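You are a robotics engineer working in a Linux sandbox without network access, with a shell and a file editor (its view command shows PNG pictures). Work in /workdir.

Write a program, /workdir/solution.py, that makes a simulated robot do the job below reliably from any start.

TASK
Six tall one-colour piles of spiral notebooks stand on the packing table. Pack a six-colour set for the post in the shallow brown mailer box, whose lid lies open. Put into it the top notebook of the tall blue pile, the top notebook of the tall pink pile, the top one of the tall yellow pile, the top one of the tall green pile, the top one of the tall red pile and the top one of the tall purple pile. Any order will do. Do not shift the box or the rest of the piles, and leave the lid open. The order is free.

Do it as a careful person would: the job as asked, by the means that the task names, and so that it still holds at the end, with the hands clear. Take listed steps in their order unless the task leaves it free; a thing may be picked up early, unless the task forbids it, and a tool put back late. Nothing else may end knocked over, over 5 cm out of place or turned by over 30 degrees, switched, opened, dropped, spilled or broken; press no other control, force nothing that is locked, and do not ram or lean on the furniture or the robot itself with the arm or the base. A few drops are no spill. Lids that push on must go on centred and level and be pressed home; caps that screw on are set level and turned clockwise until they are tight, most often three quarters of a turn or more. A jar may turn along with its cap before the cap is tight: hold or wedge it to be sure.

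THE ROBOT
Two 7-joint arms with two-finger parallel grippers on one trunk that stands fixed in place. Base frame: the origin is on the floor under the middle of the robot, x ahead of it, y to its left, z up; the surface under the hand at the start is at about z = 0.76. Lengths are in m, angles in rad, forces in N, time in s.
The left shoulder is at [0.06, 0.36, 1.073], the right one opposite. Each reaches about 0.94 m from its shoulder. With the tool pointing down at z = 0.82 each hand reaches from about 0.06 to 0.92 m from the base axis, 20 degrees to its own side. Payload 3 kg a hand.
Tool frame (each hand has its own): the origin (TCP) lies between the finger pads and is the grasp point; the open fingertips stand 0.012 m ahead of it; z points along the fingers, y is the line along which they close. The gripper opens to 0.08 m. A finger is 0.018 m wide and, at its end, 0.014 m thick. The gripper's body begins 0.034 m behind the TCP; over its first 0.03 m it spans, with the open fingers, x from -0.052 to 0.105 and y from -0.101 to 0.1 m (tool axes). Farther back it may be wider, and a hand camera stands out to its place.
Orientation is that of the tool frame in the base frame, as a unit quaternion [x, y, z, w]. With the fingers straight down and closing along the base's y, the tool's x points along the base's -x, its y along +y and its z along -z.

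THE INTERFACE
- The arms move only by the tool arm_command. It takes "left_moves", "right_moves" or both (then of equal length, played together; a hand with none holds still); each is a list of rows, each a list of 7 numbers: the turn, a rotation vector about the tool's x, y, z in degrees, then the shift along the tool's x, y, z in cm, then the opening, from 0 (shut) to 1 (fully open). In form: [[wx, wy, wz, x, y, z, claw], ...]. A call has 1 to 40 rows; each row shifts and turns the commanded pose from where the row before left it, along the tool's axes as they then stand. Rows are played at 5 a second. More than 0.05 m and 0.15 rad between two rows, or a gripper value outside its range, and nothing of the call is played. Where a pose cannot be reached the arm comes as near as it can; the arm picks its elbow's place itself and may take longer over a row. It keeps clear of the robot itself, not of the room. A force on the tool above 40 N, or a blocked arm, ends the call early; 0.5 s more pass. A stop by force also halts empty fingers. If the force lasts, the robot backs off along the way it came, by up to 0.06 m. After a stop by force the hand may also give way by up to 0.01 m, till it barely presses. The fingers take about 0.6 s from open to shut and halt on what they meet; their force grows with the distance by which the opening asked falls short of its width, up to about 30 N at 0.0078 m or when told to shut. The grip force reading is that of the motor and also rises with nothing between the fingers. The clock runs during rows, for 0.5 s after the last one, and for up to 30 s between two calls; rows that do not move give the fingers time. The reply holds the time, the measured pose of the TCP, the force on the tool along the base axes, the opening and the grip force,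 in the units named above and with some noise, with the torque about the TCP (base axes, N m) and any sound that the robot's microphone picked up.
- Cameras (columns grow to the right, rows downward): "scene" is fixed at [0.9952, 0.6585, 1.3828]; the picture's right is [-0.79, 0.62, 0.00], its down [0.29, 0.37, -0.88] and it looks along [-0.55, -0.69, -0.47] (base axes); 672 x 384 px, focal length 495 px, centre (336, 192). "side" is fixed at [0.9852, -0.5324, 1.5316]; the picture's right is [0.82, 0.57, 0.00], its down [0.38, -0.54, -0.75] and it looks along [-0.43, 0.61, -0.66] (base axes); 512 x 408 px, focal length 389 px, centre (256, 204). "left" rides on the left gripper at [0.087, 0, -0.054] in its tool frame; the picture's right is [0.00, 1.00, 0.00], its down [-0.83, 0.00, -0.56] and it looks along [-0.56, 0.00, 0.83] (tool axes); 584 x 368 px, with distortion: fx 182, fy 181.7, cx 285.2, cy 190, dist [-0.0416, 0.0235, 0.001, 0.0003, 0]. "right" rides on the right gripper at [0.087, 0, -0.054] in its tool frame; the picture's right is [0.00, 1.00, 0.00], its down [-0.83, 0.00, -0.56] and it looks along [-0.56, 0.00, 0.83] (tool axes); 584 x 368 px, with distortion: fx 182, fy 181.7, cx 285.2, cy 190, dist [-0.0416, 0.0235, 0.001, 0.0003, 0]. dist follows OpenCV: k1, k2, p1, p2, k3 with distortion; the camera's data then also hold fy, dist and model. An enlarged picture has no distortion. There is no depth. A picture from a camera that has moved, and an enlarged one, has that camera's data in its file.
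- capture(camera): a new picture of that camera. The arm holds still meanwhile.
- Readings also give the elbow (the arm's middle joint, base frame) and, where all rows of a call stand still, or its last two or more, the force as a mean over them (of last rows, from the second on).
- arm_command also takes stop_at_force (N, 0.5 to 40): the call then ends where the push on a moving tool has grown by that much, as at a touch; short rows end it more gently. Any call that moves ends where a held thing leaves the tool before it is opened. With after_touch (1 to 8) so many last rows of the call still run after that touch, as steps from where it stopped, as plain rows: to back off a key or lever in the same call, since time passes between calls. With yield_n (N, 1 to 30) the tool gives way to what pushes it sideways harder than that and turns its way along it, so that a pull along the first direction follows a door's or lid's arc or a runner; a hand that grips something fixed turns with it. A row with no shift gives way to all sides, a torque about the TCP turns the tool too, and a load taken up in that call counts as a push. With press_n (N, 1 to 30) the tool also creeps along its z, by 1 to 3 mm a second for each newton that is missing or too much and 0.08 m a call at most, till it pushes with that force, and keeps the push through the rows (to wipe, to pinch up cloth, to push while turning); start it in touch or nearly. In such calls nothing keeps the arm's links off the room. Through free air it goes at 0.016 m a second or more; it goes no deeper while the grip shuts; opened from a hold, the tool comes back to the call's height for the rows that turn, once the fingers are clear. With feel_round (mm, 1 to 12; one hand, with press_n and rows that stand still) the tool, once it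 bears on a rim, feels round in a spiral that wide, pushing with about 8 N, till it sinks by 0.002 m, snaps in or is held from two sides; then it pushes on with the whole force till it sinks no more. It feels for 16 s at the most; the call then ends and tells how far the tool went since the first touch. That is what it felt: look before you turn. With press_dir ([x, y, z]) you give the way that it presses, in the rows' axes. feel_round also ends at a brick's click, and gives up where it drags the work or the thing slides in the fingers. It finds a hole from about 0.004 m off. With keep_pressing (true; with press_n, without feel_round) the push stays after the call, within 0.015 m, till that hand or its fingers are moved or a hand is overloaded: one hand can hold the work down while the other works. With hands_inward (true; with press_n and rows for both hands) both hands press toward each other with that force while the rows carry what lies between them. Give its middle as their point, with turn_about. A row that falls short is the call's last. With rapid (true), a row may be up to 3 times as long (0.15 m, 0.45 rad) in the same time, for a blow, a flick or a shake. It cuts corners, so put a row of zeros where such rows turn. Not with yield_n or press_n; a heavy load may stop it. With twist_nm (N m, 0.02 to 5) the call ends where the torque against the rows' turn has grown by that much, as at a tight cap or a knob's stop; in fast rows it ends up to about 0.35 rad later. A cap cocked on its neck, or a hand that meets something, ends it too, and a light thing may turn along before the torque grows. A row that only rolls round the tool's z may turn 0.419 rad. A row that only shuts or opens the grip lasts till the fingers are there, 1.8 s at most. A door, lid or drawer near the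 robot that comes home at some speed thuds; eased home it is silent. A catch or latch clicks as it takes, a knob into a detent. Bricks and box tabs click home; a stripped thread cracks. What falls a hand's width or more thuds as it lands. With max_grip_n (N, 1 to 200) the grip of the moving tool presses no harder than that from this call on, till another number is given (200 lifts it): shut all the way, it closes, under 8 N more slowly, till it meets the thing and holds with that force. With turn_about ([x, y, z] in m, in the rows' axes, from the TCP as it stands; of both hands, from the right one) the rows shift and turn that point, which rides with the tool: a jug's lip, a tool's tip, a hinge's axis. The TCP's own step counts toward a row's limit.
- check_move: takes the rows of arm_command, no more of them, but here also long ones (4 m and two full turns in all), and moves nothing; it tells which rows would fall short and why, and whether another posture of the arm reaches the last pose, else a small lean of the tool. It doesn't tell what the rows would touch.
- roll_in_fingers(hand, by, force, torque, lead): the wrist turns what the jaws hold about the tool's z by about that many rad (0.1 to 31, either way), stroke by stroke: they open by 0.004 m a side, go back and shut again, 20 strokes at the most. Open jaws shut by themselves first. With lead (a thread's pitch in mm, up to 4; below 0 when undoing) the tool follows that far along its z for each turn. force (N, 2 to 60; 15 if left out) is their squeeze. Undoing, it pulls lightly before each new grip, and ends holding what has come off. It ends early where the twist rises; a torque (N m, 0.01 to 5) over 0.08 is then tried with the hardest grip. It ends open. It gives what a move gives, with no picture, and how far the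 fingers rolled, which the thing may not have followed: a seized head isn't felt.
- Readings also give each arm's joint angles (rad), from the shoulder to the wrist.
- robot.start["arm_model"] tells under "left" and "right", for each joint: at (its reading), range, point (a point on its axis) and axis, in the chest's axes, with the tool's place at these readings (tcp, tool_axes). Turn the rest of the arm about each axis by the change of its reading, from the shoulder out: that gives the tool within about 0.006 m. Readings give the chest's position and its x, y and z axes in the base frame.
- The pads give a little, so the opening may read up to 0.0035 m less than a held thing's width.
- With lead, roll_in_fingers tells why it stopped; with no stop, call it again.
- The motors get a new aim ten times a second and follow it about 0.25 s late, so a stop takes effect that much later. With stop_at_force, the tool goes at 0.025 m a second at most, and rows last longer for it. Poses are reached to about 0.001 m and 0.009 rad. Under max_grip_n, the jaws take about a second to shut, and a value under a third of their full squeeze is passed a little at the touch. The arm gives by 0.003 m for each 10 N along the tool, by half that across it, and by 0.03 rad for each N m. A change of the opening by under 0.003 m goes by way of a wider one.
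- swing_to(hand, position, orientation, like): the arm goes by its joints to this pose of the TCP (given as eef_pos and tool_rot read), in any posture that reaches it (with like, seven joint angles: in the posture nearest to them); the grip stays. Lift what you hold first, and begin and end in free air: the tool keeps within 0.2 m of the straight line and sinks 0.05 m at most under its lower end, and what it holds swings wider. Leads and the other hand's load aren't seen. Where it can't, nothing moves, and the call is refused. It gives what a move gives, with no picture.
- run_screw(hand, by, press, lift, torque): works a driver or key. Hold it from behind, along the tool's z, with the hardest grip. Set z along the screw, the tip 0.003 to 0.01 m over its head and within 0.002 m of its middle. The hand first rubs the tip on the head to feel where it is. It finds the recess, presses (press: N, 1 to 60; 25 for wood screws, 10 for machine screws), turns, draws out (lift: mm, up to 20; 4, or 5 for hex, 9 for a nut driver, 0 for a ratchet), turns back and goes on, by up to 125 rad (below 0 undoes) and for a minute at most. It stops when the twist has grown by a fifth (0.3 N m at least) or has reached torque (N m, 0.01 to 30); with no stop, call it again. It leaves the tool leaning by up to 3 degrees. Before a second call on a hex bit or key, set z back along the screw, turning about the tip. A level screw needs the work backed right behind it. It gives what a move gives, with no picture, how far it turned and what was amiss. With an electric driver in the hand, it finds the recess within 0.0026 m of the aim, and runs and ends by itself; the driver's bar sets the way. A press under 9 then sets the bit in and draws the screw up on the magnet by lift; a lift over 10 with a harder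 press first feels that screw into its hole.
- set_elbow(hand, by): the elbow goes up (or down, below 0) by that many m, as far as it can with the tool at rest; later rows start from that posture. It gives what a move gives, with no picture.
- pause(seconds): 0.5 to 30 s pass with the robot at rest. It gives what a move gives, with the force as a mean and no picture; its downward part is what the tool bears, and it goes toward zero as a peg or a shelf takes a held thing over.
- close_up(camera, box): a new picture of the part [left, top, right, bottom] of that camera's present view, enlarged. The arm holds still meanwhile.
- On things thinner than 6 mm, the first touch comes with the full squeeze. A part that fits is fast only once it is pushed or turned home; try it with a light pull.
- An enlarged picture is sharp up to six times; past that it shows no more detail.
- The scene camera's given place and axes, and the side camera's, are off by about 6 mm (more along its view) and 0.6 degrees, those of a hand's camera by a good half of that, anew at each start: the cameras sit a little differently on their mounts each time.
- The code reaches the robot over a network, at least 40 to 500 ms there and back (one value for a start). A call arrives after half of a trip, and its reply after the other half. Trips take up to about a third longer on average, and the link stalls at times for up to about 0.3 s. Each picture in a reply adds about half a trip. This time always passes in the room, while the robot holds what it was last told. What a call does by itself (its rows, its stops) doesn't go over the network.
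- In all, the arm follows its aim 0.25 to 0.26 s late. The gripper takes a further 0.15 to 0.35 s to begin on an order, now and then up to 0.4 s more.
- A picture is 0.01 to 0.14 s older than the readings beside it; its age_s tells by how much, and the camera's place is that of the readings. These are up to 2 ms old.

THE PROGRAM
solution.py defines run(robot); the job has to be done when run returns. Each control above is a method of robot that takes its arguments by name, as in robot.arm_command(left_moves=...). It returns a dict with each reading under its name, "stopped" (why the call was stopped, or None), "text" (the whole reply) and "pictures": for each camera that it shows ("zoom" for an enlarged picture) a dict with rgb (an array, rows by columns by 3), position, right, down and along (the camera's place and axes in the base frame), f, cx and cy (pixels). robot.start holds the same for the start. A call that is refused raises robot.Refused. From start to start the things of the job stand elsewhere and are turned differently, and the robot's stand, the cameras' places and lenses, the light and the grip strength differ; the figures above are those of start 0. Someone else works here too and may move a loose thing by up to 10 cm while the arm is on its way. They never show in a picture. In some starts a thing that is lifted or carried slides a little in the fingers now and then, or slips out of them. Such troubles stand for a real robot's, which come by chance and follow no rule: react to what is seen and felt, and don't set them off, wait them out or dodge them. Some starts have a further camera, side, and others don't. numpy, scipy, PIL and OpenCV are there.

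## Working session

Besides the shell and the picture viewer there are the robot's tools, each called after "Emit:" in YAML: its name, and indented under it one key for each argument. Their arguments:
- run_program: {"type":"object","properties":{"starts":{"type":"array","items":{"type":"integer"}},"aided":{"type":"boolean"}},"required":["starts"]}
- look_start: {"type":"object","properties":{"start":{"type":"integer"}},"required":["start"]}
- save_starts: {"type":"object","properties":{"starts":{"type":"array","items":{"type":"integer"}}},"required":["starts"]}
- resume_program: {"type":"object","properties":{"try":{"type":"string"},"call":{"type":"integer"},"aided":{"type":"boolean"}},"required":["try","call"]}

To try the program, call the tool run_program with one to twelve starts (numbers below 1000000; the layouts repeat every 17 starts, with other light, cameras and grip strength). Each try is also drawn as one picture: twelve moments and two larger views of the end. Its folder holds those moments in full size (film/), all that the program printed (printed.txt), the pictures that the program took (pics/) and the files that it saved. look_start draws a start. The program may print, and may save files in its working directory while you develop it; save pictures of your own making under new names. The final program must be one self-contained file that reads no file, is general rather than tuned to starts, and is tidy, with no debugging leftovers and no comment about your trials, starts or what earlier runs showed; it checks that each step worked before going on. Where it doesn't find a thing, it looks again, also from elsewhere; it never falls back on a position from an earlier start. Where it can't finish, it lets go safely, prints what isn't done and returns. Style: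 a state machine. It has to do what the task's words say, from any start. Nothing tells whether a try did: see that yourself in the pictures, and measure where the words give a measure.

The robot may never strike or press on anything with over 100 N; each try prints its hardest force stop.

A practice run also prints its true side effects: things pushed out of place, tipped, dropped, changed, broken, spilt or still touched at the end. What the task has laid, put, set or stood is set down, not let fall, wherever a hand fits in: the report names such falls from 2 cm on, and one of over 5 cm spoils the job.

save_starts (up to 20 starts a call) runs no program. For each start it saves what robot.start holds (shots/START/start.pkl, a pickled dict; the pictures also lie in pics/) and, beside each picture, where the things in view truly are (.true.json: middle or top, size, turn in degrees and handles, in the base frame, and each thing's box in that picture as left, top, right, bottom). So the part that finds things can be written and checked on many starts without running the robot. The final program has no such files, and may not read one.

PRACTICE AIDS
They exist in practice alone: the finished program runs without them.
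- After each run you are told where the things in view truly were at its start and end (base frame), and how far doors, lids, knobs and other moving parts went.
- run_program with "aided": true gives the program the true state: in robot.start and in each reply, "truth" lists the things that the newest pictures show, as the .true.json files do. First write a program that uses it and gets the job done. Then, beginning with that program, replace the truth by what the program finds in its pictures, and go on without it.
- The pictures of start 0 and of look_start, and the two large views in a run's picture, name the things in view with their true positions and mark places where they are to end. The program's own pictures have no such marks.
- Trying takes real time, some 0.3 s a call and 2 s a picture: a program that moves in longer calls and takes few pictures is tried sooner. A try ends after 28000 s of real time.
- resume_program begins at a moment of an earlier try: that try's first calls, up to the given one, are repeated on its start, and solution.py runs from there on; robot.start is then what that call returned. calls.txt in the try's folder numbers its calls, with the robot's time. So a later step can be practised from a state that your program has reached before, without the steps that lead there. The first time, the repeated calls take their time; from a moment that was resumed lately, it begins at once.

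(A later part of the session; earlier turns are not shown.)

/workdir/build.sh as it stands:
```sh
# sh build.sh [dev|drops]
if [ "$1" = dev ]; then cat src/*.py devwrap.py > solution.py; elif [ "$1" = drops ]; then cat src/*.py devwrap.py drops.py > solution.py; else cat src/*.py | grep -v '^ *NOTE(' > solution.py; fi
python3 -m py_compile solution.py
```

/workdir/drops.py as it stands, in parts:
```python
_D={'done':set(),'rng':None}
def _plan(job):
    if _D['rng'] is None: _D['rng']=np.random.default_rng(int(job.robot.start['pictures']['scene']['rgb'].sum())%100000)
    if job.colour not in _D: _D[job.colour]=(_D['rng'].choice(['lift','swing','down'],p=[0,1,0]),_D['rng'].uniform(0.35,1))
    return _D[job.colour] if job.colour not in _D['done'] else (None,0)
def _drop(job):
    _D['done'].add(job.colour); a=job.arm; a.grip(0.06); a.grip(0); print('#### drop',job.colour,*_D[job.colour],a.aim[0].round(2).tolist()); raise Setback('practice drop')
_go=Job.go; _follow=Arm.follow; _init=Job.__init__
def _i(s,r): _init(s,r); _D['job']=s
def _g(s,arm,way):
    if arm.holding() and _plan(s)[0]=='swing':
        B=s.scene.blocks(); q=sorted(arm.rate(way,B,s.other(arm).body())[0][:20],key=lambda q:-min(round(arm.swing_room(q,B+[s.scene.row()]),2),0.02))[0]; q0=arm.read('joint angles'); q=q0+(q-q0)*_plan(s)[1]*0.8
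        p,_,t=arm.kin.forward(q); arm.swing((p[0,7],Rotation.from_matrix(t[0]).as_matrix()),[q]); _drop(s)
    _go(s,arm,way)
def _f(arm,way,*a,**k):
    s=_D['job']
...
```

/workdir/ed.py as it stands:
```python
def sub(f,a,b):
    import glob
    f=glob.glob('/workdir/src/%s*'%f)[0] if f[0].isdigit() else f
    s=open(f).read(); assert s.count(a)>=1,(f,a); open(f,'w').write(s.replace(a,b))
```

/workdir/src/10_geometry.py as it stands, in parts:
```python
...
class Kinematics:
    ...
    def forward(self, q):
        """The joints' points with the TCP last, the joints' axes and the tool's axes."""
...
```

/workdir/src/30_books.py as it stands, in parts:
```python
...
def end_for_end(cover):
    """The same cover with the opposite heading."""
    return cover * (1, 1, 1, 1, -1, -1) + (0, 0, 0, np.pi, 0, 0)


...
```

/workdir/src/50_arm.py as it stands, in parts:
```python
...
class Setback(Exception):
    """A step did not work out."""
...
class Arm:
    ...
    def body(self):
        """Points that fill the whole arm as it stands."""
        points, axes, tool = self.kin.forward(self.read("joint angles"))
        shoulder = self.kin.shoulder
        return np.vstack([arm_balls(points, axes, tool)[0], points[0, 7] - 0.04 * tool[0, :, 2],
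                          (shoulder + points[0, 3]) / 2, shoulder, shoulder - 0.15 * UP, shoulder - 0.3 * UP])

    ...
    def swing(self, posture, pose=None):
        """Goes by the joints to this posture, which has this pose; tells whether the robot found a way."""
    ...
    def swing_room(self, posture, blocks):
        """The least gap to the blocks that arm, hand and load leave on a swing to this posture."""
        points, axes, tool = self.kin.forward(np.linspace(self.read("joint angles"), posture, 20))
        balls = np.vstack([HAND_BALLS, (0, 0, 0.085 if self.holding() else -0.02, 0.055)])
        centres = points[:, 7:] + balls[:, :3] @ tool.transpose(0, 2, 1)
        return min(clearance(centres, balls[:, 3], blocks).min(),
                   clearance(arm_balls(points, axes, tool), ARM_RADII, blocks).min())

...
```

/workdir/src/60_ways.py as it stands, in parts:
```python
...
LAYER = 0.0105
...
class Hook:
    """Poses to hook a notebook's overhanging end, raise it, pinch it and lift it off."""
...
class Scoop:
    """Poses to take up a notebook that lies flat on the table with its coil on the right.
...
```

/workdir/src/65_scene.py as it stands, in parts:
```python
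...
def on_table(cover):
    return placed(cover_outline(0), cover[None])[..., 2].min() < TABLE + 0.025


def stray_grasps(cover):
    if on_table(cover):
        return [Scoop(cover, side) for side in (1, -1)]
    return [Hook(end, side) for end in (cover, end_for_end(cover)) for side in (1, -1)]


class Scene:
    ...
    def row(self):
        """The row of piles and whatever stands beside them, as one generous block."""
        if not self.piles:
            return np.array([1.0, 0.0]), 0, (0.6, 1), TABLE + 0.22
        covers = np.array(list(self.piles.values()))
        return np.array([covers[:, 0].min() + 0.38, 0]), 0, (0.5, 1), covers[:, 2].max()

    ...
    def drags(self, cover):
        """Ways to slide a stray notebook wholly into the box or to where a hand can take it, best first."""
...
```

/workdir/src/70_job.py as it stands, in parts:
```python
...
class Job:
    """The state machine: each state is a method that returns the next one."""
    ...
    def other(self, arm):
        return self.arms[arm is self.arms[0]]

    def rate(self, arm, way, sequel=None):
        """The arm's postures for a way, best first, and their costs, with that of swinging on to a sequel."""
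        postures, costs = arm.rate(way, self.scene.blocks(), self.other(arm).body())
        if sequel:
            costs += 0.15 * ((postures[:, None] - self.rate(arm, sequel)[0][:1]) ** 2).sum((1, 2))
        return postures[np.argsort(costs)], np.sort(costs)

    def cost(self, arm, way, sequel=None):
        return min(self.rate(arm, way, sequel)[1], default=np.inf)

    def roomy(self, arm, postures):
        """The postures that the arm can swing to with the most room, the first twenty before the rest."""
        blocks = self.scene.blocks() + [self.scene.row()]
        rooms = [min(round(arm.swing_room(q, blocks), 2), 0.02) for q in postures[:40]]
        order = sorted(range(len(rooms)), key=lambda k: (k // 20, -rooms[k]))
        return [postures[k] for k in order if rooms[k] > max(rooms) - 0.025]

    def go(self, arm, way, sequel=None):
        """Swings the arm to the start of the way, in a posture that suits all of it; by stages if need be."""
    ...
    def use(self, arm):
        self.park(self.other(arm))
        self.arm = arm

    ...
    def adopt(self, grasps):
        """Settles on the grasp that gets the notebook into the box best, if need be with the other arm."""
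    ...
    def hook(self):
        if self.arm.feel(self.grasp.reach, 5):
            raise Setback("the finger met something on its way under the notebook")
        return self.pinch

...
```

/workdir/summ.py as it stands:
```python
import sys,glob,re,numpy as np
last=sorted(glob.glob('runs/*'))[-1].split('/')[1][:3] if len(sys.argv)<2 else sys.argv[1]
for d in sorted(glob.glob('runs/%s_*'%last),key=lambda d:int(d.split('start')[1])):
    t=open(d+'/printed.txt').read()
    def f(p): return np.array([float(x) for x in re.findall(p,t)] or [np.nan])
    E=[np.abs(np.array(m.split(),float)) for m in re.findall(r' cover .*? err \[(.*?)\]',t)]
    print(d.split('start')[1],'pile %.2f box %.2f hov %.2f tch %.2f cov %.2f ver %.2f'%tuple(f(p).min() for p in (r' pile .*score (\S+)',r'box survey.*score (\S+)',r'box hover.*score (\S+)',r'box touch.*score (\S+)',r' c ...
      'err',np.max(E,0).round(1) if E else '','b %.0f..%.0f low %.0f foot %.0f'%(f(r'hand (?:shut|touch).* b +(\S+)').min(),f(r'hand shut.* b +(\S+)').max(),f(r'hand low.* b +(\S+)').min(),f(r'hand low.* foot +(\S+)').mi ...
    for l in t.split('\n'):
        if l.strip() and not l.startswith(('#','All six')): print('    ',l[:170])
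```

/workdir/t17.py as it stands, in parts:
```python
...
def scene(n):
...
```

Emit:
run_program:
  starts: [263354,33,35]
  aided: true

```text
start 263354: the program ran to its end; ended at 481 s after 240 calls; force stops 0; side effects: none; picture: runs/035_start263354/film.png
truly, at the start (base frame, m): spiral notebook middle [0.8, 0.252, 0.94], turned 90.0 degrees; mailer box middle [0.472, -0.32, 0.792], turned 35.0 degrees; spiral notebook middle [0.769, 0.122, 0.924], turned 90.0 degrees; spiral notebook middle [0.764, 0.012, 0.916], turned 90.0 degrees; spiral notebook middle [0.765, -0.325, 0.906], turned 90.0 degrees; spiral notebook middle [0.77, -0.222, 0.906], turned 90.0 degrees; spiral notebook middle [0.765, -0.108, 0.896], turned 90.0 degrees; notebook cover middle [0.765, -0.32, 0.91], turned to -0.0 degrees (shut 0.0, open 185.0); notebook cover middle [0.77, -0.217, 0.91], turned to -0.0 degrees (shut 0.0, open 185.0); wrapped exercise book pack middle [0.423, 0.775, 0.786], turned -110.0 degrees; exercise book middle [0.42, 0.73, 0.764], turned 90.0 degrees; notebook cover middle [0.791, -0.327, 0.9], turned to -0.0 degrees (shut 0.0, open 185.0); notebook cover middle [0.794, -0.214, 0.9], turned to -0.0 degrees (shut 0.0, open 185.0); spiral notebook middle [0.792, -0.331, 0.895], turned 100.0 degrees; notebook cover middle [0.791, -0.318, 0.891], turned to -0.0 degrees (shut 0.0, open 185.0); spiral notebook middle [0.794, -0.219, 0.896], turned 95.0 degrees
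truly, at the end (base frame, m): spiral notebook middle [0.525, -0.311, 0.769], turned 35.0 degrees; mailer box middle [0.472, -0.32, 0.792], turned 35.0 degrees; spiral notebook middle [0.532, -0.307, 0.779], turned 35.0 degrees; spiral notebook middle [0.527, -0.31, 0.789], turned 35.0 degrees; spiral notebook middle [0.415, -0.332, 0.769], turned -145.0 degrees; spiral notebook middle [0.408, -0.336, 0.779], turned -145.0 degrees; spiral notebook middle [0.412, -0.333, 0.789], turned -145.0 degrees; near ear of the mailer box flap middle [0.197, -0.65, 0.875], turned to -1.3 degrees (shut 95.0, open 0.0)
truly, parts that move: notebook cover turns from 0 (shut) to 185 (open) degrees: -0 at the start, -0 to -0 on the way, -0 at the end; notebook cover turns from 0 (shut) to 185 (open) degrees: -0 at the start, -0 to -0 on the way, -0 at the end; notebook cover turns from 0 (shut) to 185 (open) degrees: -0 at the start, -0 to -0 on the way, -0 at the end; notebook cover turns from 0 (shut) to 185 (open) degrees: -0 at the start, -0 to -0 on the way, -0 at the end; notebook cover turns from 0 (shut) to 185 (open) degrees: -0 at the start, -0 to -0 on the way, -0 at the end; near ear of the mailer box flap turns from 95 (shut) to 0 (open) degrees: -0 at the start, -1.3 to -0 on the way, -1.3 at the end; notebook cover turns from 0 (shut) to 185 (open) degrees: -0 at the start, -0 to -0 on the way, -0 at the end; notebook cover turns from 0 (shut) to 185 (open) degrees: -0 at the start, -0 to -0 on the way, -0 at the end

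start 33: the program ran to its end; ended at 476 s after 240 calls; force stops 0; side effects: none; picture: runs/035_start33/film.png
truly, at the start (base frame, m): spiral notebook middle [0.95, 0.302, 0.94], turned 90.0 degrees; mailer box middle [0.584, -0.212, 0.792], turned 11.0 degrees; spiral notebook middle [0.919, 0.172, 0.924], turned 90.0 degrees; spiral notebook middle [0.914, 0.062, 0.916], turned 90.0 degrees; spiral notebook middle [0.915, -0.275, 0.906], turned 90.0 degrees; spiral notebook middle [0.92, -0.172, 0.906], turned 90.0 degrees; spiral notebook middle [0.915, -0.058, 0.896], turned 90.0 degrees; notebook cover middle [0.915, -0.27, 0.91], turned to -0.0 degrees (shut 0.0, open 185.0); notebook cover middle [0.92, -0.167, 0.91], turned to -0.0 degrees (shut 0.0, open 185.0); notebook cover middle [0.941, -0.276, 0.9], turned to -0.0 degrees (shut 0.0, open 185.0); spiral notebook middle [0.942, -0.281, 0.895], turned 100.0 degrees; notebook cover middle [0.941, -0.267, 0.891], turned to -0.0 degrees (shut 0.0, open 185.0); spiral notebook middle [0.94, -0.263, 0.887], turned -78.0 degrees; notebook cover middle [0.944, -0.164, 0.9], turned to -0.0 degrees (shut 0.0, open 185.0); stiff spiral notebook middle [0.943, -0.278, 0.878], turned 100.0 degrees; spiral notebook middle [0.944, -0.168, 0.896], turned 95.0 degrees
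truly, at the end (base frame, m): spiral notebook middle [0.524, -0.247, 0.769], turned 11.0 degrees; mailer box middle [0.584, -0.212, 0.792], turned 11.0 degrees; spiral notebook middle [0.532, -0.246, 0.779], turned 11.0 degrees; spiral notebook middle [0.527, -0.247, 0.789], turned 11.0 degrees; spiral notebook middle [0.641, -0.177, 0.769], turned -169.0 degrees; spiral notebook middle [0.641, -0.176, 0.78], turned -169.0 degrees; spiral notebook middle [0.632, -0.178, 0.789], turned -169.0 degrees
truly, parts that move: notebook cover turns from 0 (shut) to 185 (open) degrees: -0 at the start, -0 to -0 on the way, -0 at the end; notebook cover turns from 0 (shut) to 185 (open) degrees: -0 at the start, -0 to -0 on the way, -0 at the end; notebook cover turns from 0 (shut) to 185 (open) degrees: -0 at the start, -0 to -0 on the way, -0 at the end; notebook cover turns from 0 (shut) to 185 (open) degrees: -0 at the start, -0 to -0 on the way, -0 at the end; notebook cover turns from 0 (shut) to 185 (open) degrees: -0 at the start, -0 to -0 on the way, -0 at the end; notebook cover turns from 0 (shut) to 185 (open) degrees: -0 at the start, -0 to -0 on the way, -0 at the end; notebook cover turns from 0 (shut) to 185 (open) degrees: -0 at the start, -0 to -0 on the way, -0 at the end; notebook cover turns from 0 (shut) to 185 (open) degrees: -0 at the start, -0 to -0 on the way, -0 at the end

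start 35: the program ran to its end; ended at 460 s after 248 calls; force stops 0; side effects: none; picture: runs/035_start35/film.png
truly, at the start (base frame, m): spiral notebook middle [0.9, 0.252, 0.94], turned 90.0 degrees; mailer box middle [0.543, 0.193, 0.792], turned 57.0 degrees; spiral notebook middle [0.869, 0.122, 0.924], turned 90.0 degrees; spiral notebook middle [0.864, 0.012, 0.916], turned 90.0 degrees; spiral notebook middle [0.865, -0.325, 0.906], turned 90.0 degrees; spiral notebook middle [0.87, -0.222, 0.906], turned 90.0 degrees; spiral notebook middle [0.865, -0.108, 0.896], turned 90.0 degrees; near ear of the mailer box flap middle [0.407, -0.214, 0.877], turned to 0.0 degrees (shut 95.0, open 0.0); mailer box flap middle [0.319, -0.15, 0.876], turned to 0.0 degrees (shut 100.0, open 0.0); mailer box lid middle [0.403, -0.02, 0.849], turned to 170.0 degrees (shut 0.0, open 170.0); far ear of the mailer box flap middle [0.225, -0.095, 0.877], turned to 0.0 degrees (shut 95.0, open 0.0)
truly, at the end (base frame, m): spiral notebook middle [0.558, 0.26, 0.769], turned -123.0 degrees; mailer box middle [0.543, 0.193, 0.792], turned 57.0 degrees; spiral notebook middle [0.553, 0.253, 0.779], turned -123.0 degrees; spiral notebook middle [0.557, 0.258, 0.789], turned -123.0 degrees; spiral notebook middle [0.497, 0.166, 0.769], turned -123.0 degrees; spiral notebook middle [0.496, 0.166, 0.78], turned -123.0 degrees; spiral notebook middle [0.489, 0.156, 0.789], turned -123.0 degrees
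truly, parts that move: near ear of the mailer box flap turns from 95 (shut) to 0 (open) degrees: 0 at the start, -0.6 to 0 on the way, -0.6 at the end; mailer box flap turns from 100 (shut) to 0 (open) degrees: 0 at the start, -0.6 to 0 on the way, -0.6 at the end; mailer box lid turns from 0 (shut) to 170 (open) degrees: 170 at the start, 170 to 170 on the way, 170 at the end; far ear of the mailer box flap turns from 95 (shut) to 0 (open) degrees: 0 at the start, -0.6 to 0 on the way, -0.6 at the end; notebook cover turns from 0 (shut) to 185 (open) degrees: -0 at the start, -0 to -0 on the way, -0 at the end; notebook cover turns from 0 (shut) to 185 (open) degrees: -0 at the start, -0 to -0 on the way, -0 at the end; notebook cover turns from 0 (shut) to 185 (open) degrees: -0 at the start, -0 to -0 on the way, -0 at the end; notebook cover turns from 0 (shut) to 185 (open) degrees: -0 at the start, -0 to -0 on the way, -0 at the end
```

```bash
cd /workdir && python3 summ.py; grep -E 'refused|taken' runs/035_*/printed.txt | cut -c1-200|tail -4; grep -c FAIL /tmp/a.txt /tmp/b.txt; grep -l 'slipped out' runs/*/printed.txt; ls runs | cut -c1-3 | uniq -c | tr '\n' ' '
```

```text
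33 pile 0.63 box 0.51 hov 0.59 tch 0.41 cov 0.79 ver 0.93 err [1.1 1.4 1.3] b 4..7 low 3 foot 2 room nan ref 0
35 pile 0.70 box 0.53 hov 0.61 tch 0.39 cov 0.80 ver 0.93 err [1.2 1.2 0.9] b 3..7 low 4 foot 2 room 0.017 ref 8
263354 pile 0.67 box 0.53 hov 0.62 tch 0.41 cov 0.80 ver 0.93 err [0.6 3.5 1.5] b 3..6 low 4 foot 2 room 0.027 ref 0
runs/035_start35/printed.txt:# refused swing_to it found no way there; nothing moved dev 0.176 sink 0.000 q0 [-0.9  0.4  1.1  1.9 -1.2  0.4 -0.5] q [-1.8 -0.6  2.   1.6  0.3  1.9  1.1]
runs/035_start35/printed.txt:# refused swing_to it found no way there; nothing moved dev 0.175 sink 0.000 q0 [-0.9  0.4  1.1  1.9 -1.2  0.4 -0.5] q [-1.8 -0.5  2.   1.6  0.3  1.9  1.1]
runs/035_start35/printed.txt:# refused swing_to it found no way there; nothing moved dev 0.174 sink 0.000 q0 [-0.9  0.4  1.1  1.9 -1.2  0.4 -0.5] q [-1.8 -0.5  2.   1.6  0.2  1.9  1.1]
runs/035_start35/printed.txt:# taken dev 0.079 sink 0.027 q0 [-0.9  0.4  1.1  1.9 -1.2  0.4 -0.5] q [-0.1  0.3  0.7  1.6 -0.2  1.9  1.6]
/tmp/a.txt:0
/tmp/b.txt:0
      1 002       1 003       1 004       1 005       8 006       1 007       1 008       1 009       2 010       3 011       1 012       1 013       1 014       1 015      10 016       1 017       1 018       1 019       1 020       1 021       1 022       1 023       2 024       2 025       1 026       1 027       1 028       3 029       1 030      12 031       1 032      12 033       1 034       3 035 
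```

```bash
cd /workdir && for d in runs/00[2-9]* runs/01[0-7]*; do r=$(grep -v '^#' $d/printed.txt | grep -iE 'slip|lost|drop' | head -2 | cut -c1-100 | tr '\n' '|'); [ -n "$r" ] && echo "$d $r"; done; sh build.sh dev
```

```text
runs/006_start16 LOST|
```

```bash
cd /workdir && grep -B8 -A3 LOST runs/006_start16/printed.txt | cut -c1-220; ls -d runs/*start16
```

```text
            book ([0.96, -0.173, 0.948], 90.0, 45, [0.899, 0.997])
  96.1 r move err [ 26.6  -0.7 -25.8] 0.37 F [-0.1  0.1  0.8] w 0.0 q [ 0.49  0.54 -0.3   1.55 -0.12  0.36 -1.18] stopped in row 10 (right hand): the held thing left the tool; the commanded pose is now the measured one [
            book ([0.944, -0.17, 0.896], 95.0, 2, [0.888, 0.903])
   cost [3.064] 37
  99.4 r swing dq 0.04 err [-0.4  0.2  0.7] 0.16 F [-0.1 -0.2 -0.8] w 0.0 q [-0.57 -0.28  0.94  2.14 -0.35  1.28  0.27]  
 101.4 r move err [ 0.2  0.6 -0.4] 0.21 F [ 0.3 -0.4 -0.2] w 0.0 q [-0.59  0.12  1.03  2.31 -0.77  1.09  0.73]  
  box [0.584, -0.213, 0.792] foot [ 0.541 -0.296  0.763] 90
  in hand [-0.111  0.095  0.165]
LOST
 102.9 r grip err [ 0.2  0.4 -0.2] 0.15 F [ 0.2 -0.5 -1. ] w 0.08 q [-0.59  0.12  1.03  2.31 -0.76  1.09  0.73]  
 104.7 r move err [-0.1 -0.5  0.1] 0.16 F [-0.6 -0.3  0.4] w 0.08 q [-0.58 -0.28  0.95  2.14 -0.35  1.28  0.27]  
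=== book 2 [ 0.915 -0.058  0.896]
runs/006_start16
runs/016_start16
runs/018_start16
```

```bash
cd /workdir && python3 - <<'E'
from ed import sub
sub('drops.py',"q=sorted(arm.rate(way,B,s.other(arm).body())[0][:20],key=lambda q:-min(round(arm.swing_room(q,B+[s.scene.row()]),2),0.02))[0]","q=s.roomy(arm,s.rate(arm,way)[0])[0]")
sub('drops.py',"p,_,t=arm.kin.forward(q); arm.swing((p[0,7],Rotation.from_matrix(t[0]).as_matrix()),[q]); _drop(s)","arm.swing(q); _drop(s)")
sub('drops.py',"def _g(s,arm,way):","def _g(s,arm,way,seq=None):")
sub('drops.py',"    _go(s,arm,way)\n","    _go(s,arm,way,seq)\n")
sub('drops.py',"['lift','swing','down'],p=[0,1,0]),_D['rng'].uniform(0.35,1)","['lift','swing','down','none'],p=[0.3,0.1,0.1,0.5]),_D['rng'].uniform(0.1,1)")
open('drops.py','a').write('''_allot=Job.allot
def allot(s):
    r=_allot(s); s.scene.box=s.scene.box+(-0.05,0.08,0.15); s.scene.piles[s.todo[1][1]]+=(-0.07,0.05,0,0); print('#### beliefs shifted',s.todo[1][1]); return r
Job.allot=allot
''')
E
sh build.sh drops; cat cond.py
```

```text
import sys,glob,os,re,subprocess
last=sorted(glob.glob('runs/*'))[-1].split('/')[1][:3] if len(sys.argv)<3 else sys.argv[2]
N=int(sys.argv[1]) if len(sys.argv)>1 else 6
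for d in sorted(glob.glob('runs/%s_*'%last)):
    print('==',d); n=0
    for l in open(d+'/printed.txt'):
        l=re.sub(' +',' ',l.rstrip())
        if not l.strip() or 'practice drop' in l: continue
        if l.startswith('####'): n=0; print(re.sub(r'(\.\d\d)\d+',r'\1',l)); continue
        if ' verify ' in l or l.startswith(('All six','Not in')): print(l[:60]); continue
        if not l.startswith('#') or re.search('stray close|rescue',l):
            n+=1
            if n<=N: print(l[:130])
```

Emit:
run_program:
  starts: [3,5,9,13]
  aided: true

```text
start 3: the program ran to its end; ended at 1023 s after 588 calls; force stops 0; side effects: blue notebook was dropped, not set down; purple notebook was dropped, not set down; spiral notebook was let fall 6 cm into its place; spiral notebook was let fall 29 cm into its place; picture: runs/036_start3/film.png
truly, at the start (base frame, m): spiral notebook middle [0.85, 0.402, 0.94], turned 90.0 degrees; mailer box middle [0.507, -0.039, 0.792], turned 40.0 degrees; spiral notebook middle [0.819, 0.272, 0.924], turned 90.0 degrees; spiral notebook middle [0.814, 0.162, 0.916], turned 90.0 degrees; spiral notebook middle [0.815, -0.175, 0.906], turned 90.0 degrees; spiral notebook middle [0.82, -0.072, 0.906], turned 90.0 degrees; spiral notebook middle [0.815, 0.042, 0.896], turned 90.0 degrees; notebook cover middle [0.819, 0.276, 0.928], turned to -0.0 degrees (shut 0.0, open 185.0); notebook cover middle [0.85, 0.407, 0.944], turned to -0.0 degrees (shut 0.0, open 185.0); notebook cover middle [0.815, -0.17, 0.91], turned to -0.0 degrees (shut 0.0, open 185.0); notebook cover middle [0.844, 0.274, 0.917], turned to -0.0 degrees (shut 0.0, open 185.0); spiral notebook middle [0.843, 0.269, 0.913],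 turned 86.0 degrees; notebook cover middle [0.844, 0.281, 0.909], turned to -0.0 degrees (shut 0.0, open 185.0); notebook cover middle [0.872, 0.409, 0.935], turned to -0.0 degrees (shut 0.0, open 185.0); spiral notebook middle [0.844, 0.286, 0.905], turned -94.0 degrees; notebook cover middle [0.87, 0.402, 0.926], turned to -0.0 degrees (shut 0.0, open 185.0)
truly, at the end (base frame, m): spiral notebook middle [0.46, -0.073, 0.769], turned -151.0 degrees; mailer box middle [0.507, -0.039, 0.792], turned 40.0 degrees; spiral notebook middle [0.867, 0.269, 0.924], turned 97.0 degrees; spiral notebook middle [0.453, -0.052, 0.78], turned -140.0 degrees; spiral notebook middle [0.733, -0.161, 0.765], turned 16.0 degrees; spiral notebook middle [0.539, 0.018, 0.769], turned -140.0 degrees; spiral notebook middle [0.532, 0.013, 0.779], turned -140.0 degrees
truly, parts that move: notebook cover turns from 0 (shut) to 185 (open) degrees: -0 at the start, -0 to -0 on the way, -0 at the end; notebook cover turns from 0 (shut) to 185 (open) degrees: -0 at the start, -0 to -0 on the way, -0 at the end; notebook cover turns from 0 (shut) to 185 (open) degrees: -0 at the start, -0 to -0 on the way, -0 at the end; notebook cover turns from 0 (shut) to 185 (open) degrees: -0 at the start, -0 to -0 on the way, -0 at the end; notebook cover turns from 0 (shut) to 185 (open) degrees: -0 at the start, -0 to -0 on the way, -0 at the end; notebook cover turns from 0 (shut) to 185 (open) degrees: -0 at the start, -0 to -0 on the way, -0 at the end; notebook cover turns from 0 (shut) to 185 (open) degrees: -0 at the start, -0 to -0 on the way, -0 at the end; notebook cover turns from 0 (shut) to 185 (open) degrees: -0 at the start, -0 to -0 on the way, -0 at the end

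start 5: the program ran to its end; ended at 804 s after 426 calls; force stops 0; side effects: yellow notebook was dropped, not set down; spiral notebook was let fall 21 cm into its place; picture: runs/036_start5/film.png
truly, at the start (base frame, m): spiral notebook middle [0.8, 0.302, 0.94], turned 90.0 degrees; mailer box middle [0.537, -0.007, 0.792], turned -46.0 degrees; spiral notebook middle [0.769, 0.172, 0.924], turned 90.0 degrees; spiral notebook middle [0.764, 0.062, 0.916], turned 90.0 degrees; spiral notebook middle [0.765, -0.275, 0.906], turned 90.0 degrees; spiral notebook middle [0.77, -0.172, 0.906], turned 90.0 degrees; spiral notebook middle [0.765, -0.058, 0.896], turned 90.0 degrees; notebook cover middle [0.765, -0.27, 0.91], turned to -0.0 degrees (shut 0.0, open 185.0); notebook cover middle [0.77, -0.167, 0.91], turned to -0.0 degrees (shut 0.0, open 185.0); notebook cover middle [0.791, -0.277, 0.9], turned to -0.0 degrees (shut 0.0, open 185.0); spiral notebook middle [0.792, -0.281, 0.895], turned 100.0 degrees; notebook cover middle [0.791, -0.268, 0.891], turned to -0.0 degrees (shut 0.0, open 185.0); spiral notebook middle [0.79, -0.263, 0.887], turned -78.0 degrees; notebook cover middle [0.794, -0.164, 0.9], turned to -0.0 degrees (shut 0.0, open 185.0); stiff spiral notebook middle [0.793, -0.278, 0.878], turned 100.0 degrees; spiral notebook middle [0.794, -0.169, 0.896], turned 95.0 degrees
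truly, at the end (base frame, m): spiral notebook middle [0.599, -0.036, 0.769], turned 134.0 degrees; mailer box middle [0.537, -0.007, 0.792], turned -45.0 degrees; spiral notebook middle [0.647, 0.195, 0.765], turned 94.0 degrees; spiral notebook middle [0.593, -0.03, 0.779], turned 134.0 degrees; spiral notebook middle [0.517, 0.048, 0.769], turned 134.0 degrees; spiral notebook middle [0.512, 0.053, 0.779], turned 134.0 degrees; spiral notebook middle [0.583, -0.03, 0.789], turned 38.0 degrees
truly, parts that move: notebook cover turns from 0 (shut) to 185 (open) degrees: -0 at the start, -0 to -0 on the way, -0 at the end; notebook cover turns from 0 (shut) to 185 (open) degrees: -0 at the start, -0 to -0 on the way, -0 at the end; notebook cover turns from 0 (shut) to 185 (open) degrees: -0 at the start, -0 to -0 on the way, -0 at the end; notebook cover turns from 0 (shut) to 185 (open) degrees: -0 at the start, -0 to -0 on the way, -0 at the end; notebook cover turns from 0 (shut) to 185 (open) degrees: -0 at the start, -0 to -0 on the way, -0 at the end; far ear of the mailer box flap turns from 95 (shut) to 0 (open) degrees: 0 at the start, -0.2 to 0 on the way, -0.2 at the end; mailer box lid turns from 0 (shut) to 170 (open) degrees: 170 at the start, 170 to 170 on the way, 170 at the end; mailer box flap turns from 100 (shut) to 0 (open) degrees: 0 at the start, -0.2 to 0 on the way, -0.2 at the end

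start 9: the program ran to its end; ended at 713 s after 362 calls; force stops 0; side effects: none; picture: runs/036_start9/film.png
truly, at the start (base frame, m): spiral notebook middle [0.75, 0.302, 0.94], turned 90.0 degrees; mailer box middle [0.418, 0.214, 0.792], turned -60.0 degrees; spiral notebook middle [0.719, 0.172, 0.924], turned 90.0 degrees; spiral notebook middle [0.714, 0.062, 0.916], turned 90.0 degrees; spiral notebook middle [0.715, -0.275, 0.906], turned 90.0 degrees; spiral notebook middle [0.72, -0.172, 0.906], turned 90.0 degrees; spiral notebook middle [0.715, -0.058, 0.896], turned 90.0 degrees; notebook cover middle [0.719, 0.176, 0.928], turned to -0.0 degrees (shut 0.0, open 185.0); notebook cover middle [0.75, 0.307, 0.944], turned to -0.0 degrees (shut 0.0, open 185.0); notebook cover middle [0.744, 0.174, 0.917], turned to -0.0 degrees (shut 0.0, open 185.0); notebook cover middle [0.772, 0.309, 0.935], turned to -0.0 degrees (shut 0.0, open 185.0); spiral notebook middle [0.743, 0.169, 0.913], turned 86.0 degrees; notebook cover middle [0.744, 0.181, 0.909], turned to -0.0 degrees (shut 0.0, open 185.0); notebook cover middle [0.77, 0.302, 0.926], turned to -0.0 degrees (shut 0.0, open 185.0); spiral notebook middle [0.744, 0.186, 0.905], turned -94.0 degrees; spiral notebook middle [0.769, 0.297, 0.922], turned 83.0 degrees
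truly, at the end (base frame, m): spiral notebook middle [0.367, 0.253, 0.769], turned -59.0 degrees; mailer box middle [0.417, 0.213, 0.792], turned -59.0 degrees; spiral notebook middle [0.367, 0.253, 0.78], turned -60.0 degrees; spiral notebook middle [0.464, 0.183, 0.799], turned 121.0 degrees; spiral notebook middle [0.461, 0.178, 0.769], turned 121.0 degrees; spiral notebook middle [0.468, 0.175, 0.779], turned 121.0 degrees; spiral notebook middle [0.414, 0.159, 0.788], turned -149.0 degrees; far ear of the mailer box flap middle [0.298, 0.626, 0.875], turned to -1.2 degrees (shut 95.0, open 0.0); mailer box flap middle [0.207, 0.565, 0.875], turned to -1.3 degrees (shut 100.0, open 0.0)
truly, parts that move: notebook cover turns from 0 (shut) to 185 (open) degrees: -0 at the start, -0 to -0 on the way, -0 at the end; notebook cover turns from 0 (shut) to 185 (open) degrees: -0 at the start, -0 to -0 on the way, -0 at the end; notebook cover turns from 0 (shut) to 185 (open) degrees: -0 at the start, -0 to -0 on the way, -0 at the end; notebook cover turns from 0 (shut) to 185 (open) degrees: -0 at the start, -0 to -0 on the way, -0 at the end; notebook cover turns from 0 (shut) to 185 (open) degrees: -0 at the start, -0 to -0 on the way, -0 at the end; notebook cover turns from 0 (shut) to 185 (open) degrees: -0 at the start, -0 to -0 on the way, -0 at the end; notebook cover turns from 0 (shut) to 185 (open) degrees: -0 at the start, -0 to 100.9 on the way, 53.7 at the end; notebook cover turns from 0 (shut) to 185 (open) degrees: -0 at the start, -0 to -0 on the way, -0 at the end

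start 13: the program ran to its end; ended at 1355 s after 818 calls; force stops 0; side effects: pink notebook was dropped, not set down; yellow notebook was dropped, not set down; green notebook was dropped, not set down; spiral notebook was let fall 13 cm into its place; spiral notebook was let fall 24 cm into its place; spiral notebook was let fall 23 cm into its place; picture: runs/036_start13/film.png
truly, at the start (base frame, m): spiral notebook middle [0.9, 0.252, 0.94], turned 90.0 degrees; mailer box middle [0.518, 0.036, 0.792], turned 31.0 degrees; spiral notebook middle [0.869, 0.122, 0.924], turned 90.0 degrees; spiral notebook middle [0.864, 0.012, 0.916], turned 90.0 degrees; spiral notebook middle [0.865, -0.325, 0.906], turned 90.0 degrees; spiral notebook middle [0.87, -0.222, 0.906], turned 90.0 degrees; spiral notebook middle [0.865, -0.108, 0.896], turned 90.0 degrees; notebook cover middle [0.869, 0.127, 0.928], turned to -0.0 degrees (shut 0.0, open 185.0); notebook cover middle [0.9, 0.257, 0.944], turned to -0.0 degrees (shut 0.0, open 185.0); notebook cover middle [0.865, -0.32, 0.91], turned to -0.0 degrees (shut 0.0, open 185.0); notebook cover middle [0.87, -0.217, 0.91], turned to -0.0 degrees (shut 0.0, open 185.0); notebook cover middle [0.894, 0.124, 0.917], turned to -0.0 degrees (shut 0.0, open 185.0); spiral notebook middle [0.893, 0.119, 0.913], turned 86.0 degrees; notebook cover middle [0.893, 0.132, 0.909], turned to -0.0 degrees (shut 0.0, open 185.0); spiral notebook middle [0.894, 0.136, 0.905], turned -94.0 degrees; notebook cover middle [0.922, 0.259, 0.935], turned to -0.0 degrees (shut 0.0, open 185.0)
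truly, at the end (base frame, m): spiral notebook middle [0.466, 0.032, 0.769], turned -149.0 degrees; mailer box middle [0.518, 0.036, 0.792], turned 31.0 degrees; spiral notebook middle [0.46, 0.029, 0.779], turned -149.0 degrees; spiral notebook middle [0.452, 0.025, 0.788], turned -149.0 degrees; spiral notebook middle [0.571, 0.06, 0.769], turned -59.0 degrees; spiral notebook middle [0.799, -0.236, 0.815], turned 94.0 degrees; spiral notebook middle [0.794, -0.099, 0.817], turned 92.0 degrees
truly, parts that move: notebook cover turns from 0 (shut) to 185 (open) degrees: -0 at the start, -0 to -0 on the way, -0 at the end; notebook cover turns from 0 (shut) to 185 (open) degrees: -0 at the start, -0 to -0 on the way, -0 at the end; notebook cover turns from 0 (shut) to 185 (open) degrees: -0 at the start, -0 to -0 on the way, -0 at the end; notebook cover turns from 0 (shut) to 185 (open) degrees: -0 at the start, -0 to -0 on the way, -0 at the end; notebook cover turns from 0 (shut) to 185 (open) degrees: -0 at the start, -0 to -0 on the way, -0 at the end; notebook cover turns from 0 (shut) to 185 (open) degrees: -0 at the start, -0 to -0 on the way, -0 at the end; notebook cover turns from 0 (shut) to 185 (open) degrees: -0 at the start, -0 to -0 on the way, -0 at the end; notebook cover turns from 0 (shut) to 185 (open) degrees: -0 at the start, -0 to -0 on the way, -0 at the end
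```

```bash
cd /workdir && python3 cond.py 5 | cut -c1-140
```

```text
== runs/036_start13
#### beliefs shifted pink
#### drop blue lift 0.67 [0.78, -0.32, 1.06]
# 164 stray close [ 687. -350. 765.] ang [29.3 4.1 -1.9] score 0.63 true ([0.689, -0.355, 0.765], 120.0, 1)
# 164 rescue grasps 0
# 164 rescue drag [-0.126, 0.034, 0.0]
# 225 stray close [ 569. -319. 768.] ang [29.7 -0.4 1.5] score 0.68 true ([0.571, -0.323, 0.765], 120.0, 1)
# 225 rescue grasps 2
# 308 verify blue 1.0 0.9269999861717224
#### drop pink lift 0.93 [0.74, -0.22, 1.1]
# 367 stray close [ 896. -219. 900.] ang [4.9 0.1 2.1] score 0.74 true ([0.895, -0.22, 0.896], 95.0, 2)
examine: the notebook was not found
# 391 stray close [ 897. -220. 898.] ang [ 5.3 -0.4 2.5] score 0.73 true ([0.895, -0.22, 0.896], 95.0, 2)
examine: the notebook was not found
# 414 stray close [ 812. -219. 787.] ang [58.3 -1.6 65.5] score 0.42 true ([0.799, -0.236, 0.815], 94.0, 122)
#### drop yellow lift 0.93 [0.74, -0.11, 1.09]
# 604 stray close [ 890. -102. 893.] ang [2.7 0.9 2.8] score 0.74 true ([0.891, -0.204, 0.887], -85.0, 2)
examine: the notebook was not found
# 627 stray close [ 893. -113. 888.] ang [ 3. -0.5 2.4] score 0.66 true ([0.891, -0.204, 0.887], -85.0, 2)
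examine: the notebook was not found
# 649 stray close [ 896. -113. 886.] ang [ 2.3 -0.8 1.9] score 0.74 true ([0.89, -0.097, 0.888], -88.0, 2)
# 845 verify purple 1.0 0.9490000009536743
# 904 verify red 1.0 0.9670000076293945
#### drop green down 0.73 [0.48, 0.01, 0.99]
# 966 stray close [421. 32. 816.] ang [-52.9 25.4 3.3] score 0.71 true ([0.424, 0.036, 0.813], -145.0, 155)
# 966 rescue drag [0.039, -0.01, 0.0]
#1024 stray close [423. 31. 816.] ang [-53.2 24.9 2.9] score 0.71 true ([0.426, 0.035, 0.812], -144.0, 156)
#1024 rescue drag [0.039, -0.01, 0.0]
#1078 stray close [431. 28. 814.] ang [-52.3 23. 4. ] score 0.72 true ([0.435, 0.031, 0.811], -144.0, 158)
Not in the box: pink, yellow
== runs/036_start3
#### beliefs shifted red
#### drop purple lift 0.26 [0.81, 0.41, 1.04]
refind_box: the box was not where it had been
stand: the notebook met something on its way into the box
# 229 stray close [456. -73. 772.] ang [119.1 -0.1 -0.8] score 0.80 true ([0.46, -0.073, 0.769], -151.0, 1)
#### drop red lift 0.20 [0.78, 0.28, 1.02]
# 293 stray close [839. 274. 930.] ang [ 6.3 1.8 -1.9] score 0.71 true ([0.84, 0.267, 0.924], 96.0, 1)
# 293 rescue grasps 0
# 293 rescue drag [0.03, 0.0, 0.0]
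# 350 stray close [847. 267. 917.] ang [-5. -1.1 -0.2] score 0.57 true ([0.846, 0.265, 0.913], 86.0, 2)
examine: the notebook was not found
# 615 verify green 1.0 0.9440000057220459
#### drop blue swing 0.51 [0.61, -0.09, 1.15]
# 679 stray close [ 736. -161. 768.] ang [-74.1 1.5 -1.7] score 0.68 true ([0.733, -0.161, 0.765], 16.0, 179)
# 679 rescue grasps 0
# 679 rescue drag None
rescue: no hand fits in where the notebook lies
# 707 stray close [ 736. -161. 768.] ang [-74.4 2.5 -3. ] score 0.64 true ([0.733, -0.161, 0.765], 16.0, 179)
# 953 verify pink 1.0 0.9610000252723694
#1017 verify yellow 1.0 0.9620000123977661
Not in the box: blue, red
== runs/036_start5
#### beliefs shifted red
refind_box: the box was not where it had been
# 195 verify purple 1.0 0.8849999904632568
#### drop red lift 0.79 [0.67, 0.18, 1.09]
# 259 stray close [648. 197. 771.] ang [ 4. -0.1 0.7] score 0.81 true ([0.647, 0.195, 0.765], 94.0, 1)
# 259 rescue grasps 1
rescue: neither arm can bring the notebook to the box
# 299 stray close [648. 197. 771.] ang [3.9 0.7 1.7] score 0.82 true ([0.647, 0.195, 0.765], 94.0, 1)
# 299 rescue grasps 1
# 620 verify green 1.0 0.8610000014305115
# 688 verify blue 1.0 0.9639999866485596
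# 748 verify pink 1.0 0.921999990940094
#### drop yellow lift 0.65 [0.67, -0.06, 1.05]
# 800 stray close [583. -29. 793.] ang [-51.5 -5.3 -3.4] score 0.76 true ([0.583, -0.03, 0.789], 38.0, 4)
Not in the box: red
== runs/036_start9
#### beliefs shifted pink
#### drop blue lift 0.19 [0.69, -0.27, 0.99]
refind_box: the box was not where it had been
# 200 verify blue 1.0 0.9760000109672546
# 261 verify pink 1.0 0.9810000061988831
#### drop yellow lift 0.55 [0.64, -0.06, 1.04]
# 314 stray close [ 564. -138. 769.] ang [40.5 0.5 -0.7] score 0.65 true ([0.566, -0.139, 0.765], 130.0, 179)
# 314 rescue grasps 0
# 314 rescue drag [-0.026, 0.015, 0.0]
# 368 stray close [ 544. -125. 769.] ang [40.3 0.8 -1.6] score 0.68 true ([0.546, -0.126, 0.765], 130.0, 179)
# 368 rescue grasps 2
# 449 verify yellow 1.0 0.4740000069141388
#### drop purple lift 0.20 [0.71, 0.31, 1.04]
# 536 stray close [748. 309. 946.] ang [-3.3 -1.1 -0.9] score 0.71 true ([0.747, 0.306, 0.94], 86.0, 2)
# 536 rescue grasps 2
# 593 verify purple 1.0 0.8370000123977661
# 653 verify red 1.0 0.8820000290870667
# 707 verify green 1.0 0.8560000061988831
All six notebooks are in the box.
```

```bash
cd /workdir && python3 - <<'E'
from ed import sub
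sub('65','''def stray_grasps(cover):
    if on_table(cover):
        return [Scoop(cover, side) for side in (1, -1)]
    return [Hook(end, side) for end in (cover, end_for_end(cover)) for side in (1, -1)]
''','''def stray_grasps(cover):
    """The ways to take up a notebook from the table, or by an end that faces the robot."""
    if on_table(cover):
        return [Scoop(cover, side) for side in (1, -1)]
    return [Hook(end, side) for end in (cover, end_for_end(cover)) if np.cos(end[3]) > -0.3 for side in (1, -1)]
''')
sub('65','''            blocks += [(middle + (0, y), 0, half, top - LAYER) for y in (min(sides) - 1.06, max(sides) + 1.045)]
''','''            beyond = [(0.08, min(sides) - half[1] - 0.06), (0, max(sides) + half[1] + 0.045)]
            blocks += [(middle + offset, 0, half, top - LAYER) for offset in beyond]
''')
sub('65','''            gain = np.minimum(np.max(fits, 0), 0.02 if on_table(cover) else 0.009) + np.minimum(room, 0.025)
''','''            fits = np.minimum(fits, 0.02 if on_table(cover) else 0.009)
            gain = fits.max(0) + 0.2 * fits.min(0) + np.minimum(room, 0.025)
''')
sub('70','''        """Settles on the grasp that gets the notebook into the box best, if need be with the other arm."""''','''        """Settles on the grasp that gets the notebook into the box best, if any does, with either arm."""''')
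sub('70','''        raise Setback("neither arm can bring the notebook to the box")
''','''        return None
''')
sub('70','''        self.go(self.arm, hook.way, self.lay.way)
''','''        if hook is None:
            raise Setback("neither arm can bring the notebook to the box")
        self.go(self.arm, hook.way, self.lay.way)
''')
sub('70','''            if grasps:
                self.grasp = self.adopt(grasps)
                self.go(self.arm, self.grasp.way, self.lay.way)
''','''            grasp = self.adopt(grasps) if grasps else None
            if grasp:
                self.grasp = grasp
                self.go(self.arm, grasp.way, self.lay.way)
''')
sub('70','''            self.drag = next((drag for drag in scene.drags(cover) if self.cost(self.arm, drag.way) < 12), None)
''','''            self.use_near(cover)
            self.drag = next((drag for drag in scene.drags(cover) if self.cost(self.arm, drag.way) < 12), None)
''')
sub('70','''        if guess[1] * self.arm.outward < -0.08:
            self.use(self.other(self.arm))
''','''        self.use_near(guess)
''')
sub('70','''    def tour(self''','''    def use_near(self, spot):
        if spot[1] * self.arm.outward < -0.08:
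            self.use(self.other(self.arm))

    def tour(self''')
E
sh build.sh drops
```

```text
(no output)
```

Emit:
run_program:
  starts: [3,5]
  aided: true

```text
start 3: the program ran to its end; ended at 877 s after 411 calls; force stops 1, the hardest at 40 N; side effects: purple notebook was dropped, not set down; spiral notebook was let fall 9 cm into its place; picture: runs/037_start3/film.png
truly, at the start (base frame, m): spiral notebook middle [0.85, 0.402, 0.94], turned 90.0 degrees; mailer box middle [0.507, -0.039, 0.792], turned 40.0 degrees; spiral notebook middle [0.819, 0.272, 0.924], turned 90.0 degrees; spiral notebook middle [0.814, 0.162, 0.916], turned 90.0 degrees; spiral notebook middle [0.815, -0.175, 0.906], turned 90.0 degrees; spiral notebook middle [0.82, -0.072, 0.906], turned 90.0 degrees; spiral notebook middle [0.815, 0.042, 0.896], turned 90.0 degrees; notebook cover middle [0.819, 0.276, 0.928], turned to -0.0 degrees (shut 0.0, open 185.0); notebook cover middle [0.85, 0.407, 0.944], turned to -0.0 degrees (shut 0.0, open 185.0); notebook cover middle [0.815, -0.17, 0.91], turned to -0.0 degrees (shut 0.0, open 185.0); notebook cover middle [0.844, 0.274, 0.917], turned to -0.0 degrees (shut 0.0, open 185.0); spiral notebook middle [0.843, 0.269, 0.913], turned 86.0 degrees; notebook cover middle [0.844, 0.281, 0.909], turned to -0.0 degrees (shut 0.0, open 185.0); notebook cover middle [0.872, 0.409, 0.935], turned to -0.0 degrees (shut 0.0, open 185.0); spiral notebook middle [0.844, 0.286, 0.905], turned -94.0 degrees; notebook cover middle [0.87, 0.402, 0.926], turned to -0.0 degrees (shut 0.0, open 185.0)
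truly, at the end (base frame, m): spiral notebook middle [0.467, -0.085, 0.769], turned -56.0 degrees; mailer box middle [0.506, -0.037, 0.792], turned 40.0 degrees; spiral notebook middle [0.46, -0.056, 0.781], turned -146.0 degrees; spiral notebook middle [0.459, -0.059, 0.792], turned -147.0 degrees; spiral notebook middle [0.56, -0.01, 0.775], turned -59.0 degrees; spiral notebook middle [0.551, 0.012, 0.786], turned -140.0 degrees; spiral notebook middle [0.545, 0.023, 0.798], turned -139.0 degrees
truly, parts that move: notebook cover turns from 0 (shut) to 185 (open) degrees: -0 at the start, -0 to -0 on the way, -0 at the end; notebook cover turns from 0 (shut) to 185 (open) degrees: -0 at the start, -0 to -0 on the way, -0 at the end; notebook cover turns from 0 (shut) to 185 (open) degrees: -0 at the start, -0 to -0 on the way, -0 at the end; notebook cover turns from 0 (shut) to 185 (open) degrees: -0 at the start, -0 to -0 on the way, -0 at the end; notebook cover turns from 0 (shut) to 185 (open) degrees: -0 at the start, -0 to -0 on the way, -0 at the end; notebook cover turns from 0 (shut) to 185 (open) degrees: -0 at the start, -0 to -0 on the way, -0 at the end; notebook cover turns from 0 (shut) to 185 (open) degrees: -0 at the start, -0 to -0 on the way, -0 at the end; notebook cover turns from 0 (shut) to 185 (open) degrees: -0 at the start, -0 to -0 on the way, -0 at the end

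start 5: the program ran to its end; ended at 869 s after 489 calls; force stops 0; side effects: red notebook was dropped, not set down; spiral notebook was let fall 24 cm into its place; picture: runs/037_start5/film.png
truly, at the start (base frame, m): spiral notebook middle [0.8, 0.302, 0.94], turned 90.0 degrees; mailer box middle [0.537, -0.007, 0.792], turned -46.0 degrees; spiral notebook middle [0.769, 0.172, 0.924], turned 90.0 degrees; spiral notebook middle [0.764, 0.062, 0.916], turned 90.0 degrees; spiral notebook middle [0.765, -0.275, 0.906], turned 90.0 degrees; spiral notebook middle [0.77, -0.172, 0.906], turned 90.0 degrees; spiral notebook middle [0.765, -0.058, 0.896], turned 90.0 degrees; notebook cover middle [0.765, -0.27, 0.91], turned to -0.0 degrees (shut 0.0, open 185.0); notebook cover middle [0.77, -0.167, 0.91], turned to -0.0 degrees (shut 0.0, open 185.0); notebook cover middle [0.791, -0.277, 0.9], turned to -0.0 degrees (shut 0.0, open 185.0); spiral notebook middle [0.792, -0.281, 0.895], turned 100.0 degrees; notebook cover middle [0.791, -0.268, 0.891], turned to -0.0 degrees (shut 0.0, open 185.0); spiral notebook middle [0.79, -0.263, 0.887], turned -78.0 degrees; notebook cover middle [0.794, -0.164, 0.9], turned to -0.0 degrees (shut 0.0, open 185.0); stiff spiral notebook middle [0.793, -0.278, 0.878], turned 100.0 degrees; spiral notebook middle [0.794, -0.169, 0.896], turned 95.0 degrees
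truly, at the end (base frame, m): spiral notebook middle [0.595, -0.029, 0.769], turned 134.0 degrees; mailer box middle [0.533, 0.001, 0.792], turned -46.0 degrees; spiral notebook middle [0.701, 0.193, 0.819], turned 87.0 degrees; spiral notebook middle [0.589, -0.023, 0.779], turned 134.0 degrees; spiral notebook middle [0.511, 0.057, 0.769], turned 134.0 degrees; spiral notebook middle [0.511, 0.057, 0.78], turned 134.0 degrees; spiral notebook middle [0.467, 0.023, 0.79], turned -136.0 degrees
truly, parts that move: notebook cover turns from 0 (shut) to 185 (open) degrees: -0 at the start, -0 to -0 on the way, -0 at the end; notebook cover turns from 0 (shut) to 185 (open) degrees: -0 at the start, -0 to -0 on the way, -0 at the end; notebook cover turns from 0 (shut) to 185 (open) degrees: -0 at the start, -0 to -0 on the way, -0 at the end; notebook cover turns from 0 (shut) to 185 (open) degrees: -0 at the start, -0 to -0 on the way, -0 at the end; notebook cover turns from 0 (shut) to 185 (open) degrees: -0 at the start, -0 to -0 on the way, -0 at the end; far ear of the mailer box flap turns from 95 (shut) to 0 (open) degrees: 0 at the start, -1.3 to 0 on the way, -1.3 at the end; mailer box lid turns from 0 (shut) to 170 (open) degrees: 170 at the start, 170 to 170 on the way, 170 at the end; mailer box flap turns from 100 (shut) to 0 (open) degrees: 0 at the start, -1.3 to 0 on the way, -1.3 at the end
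```

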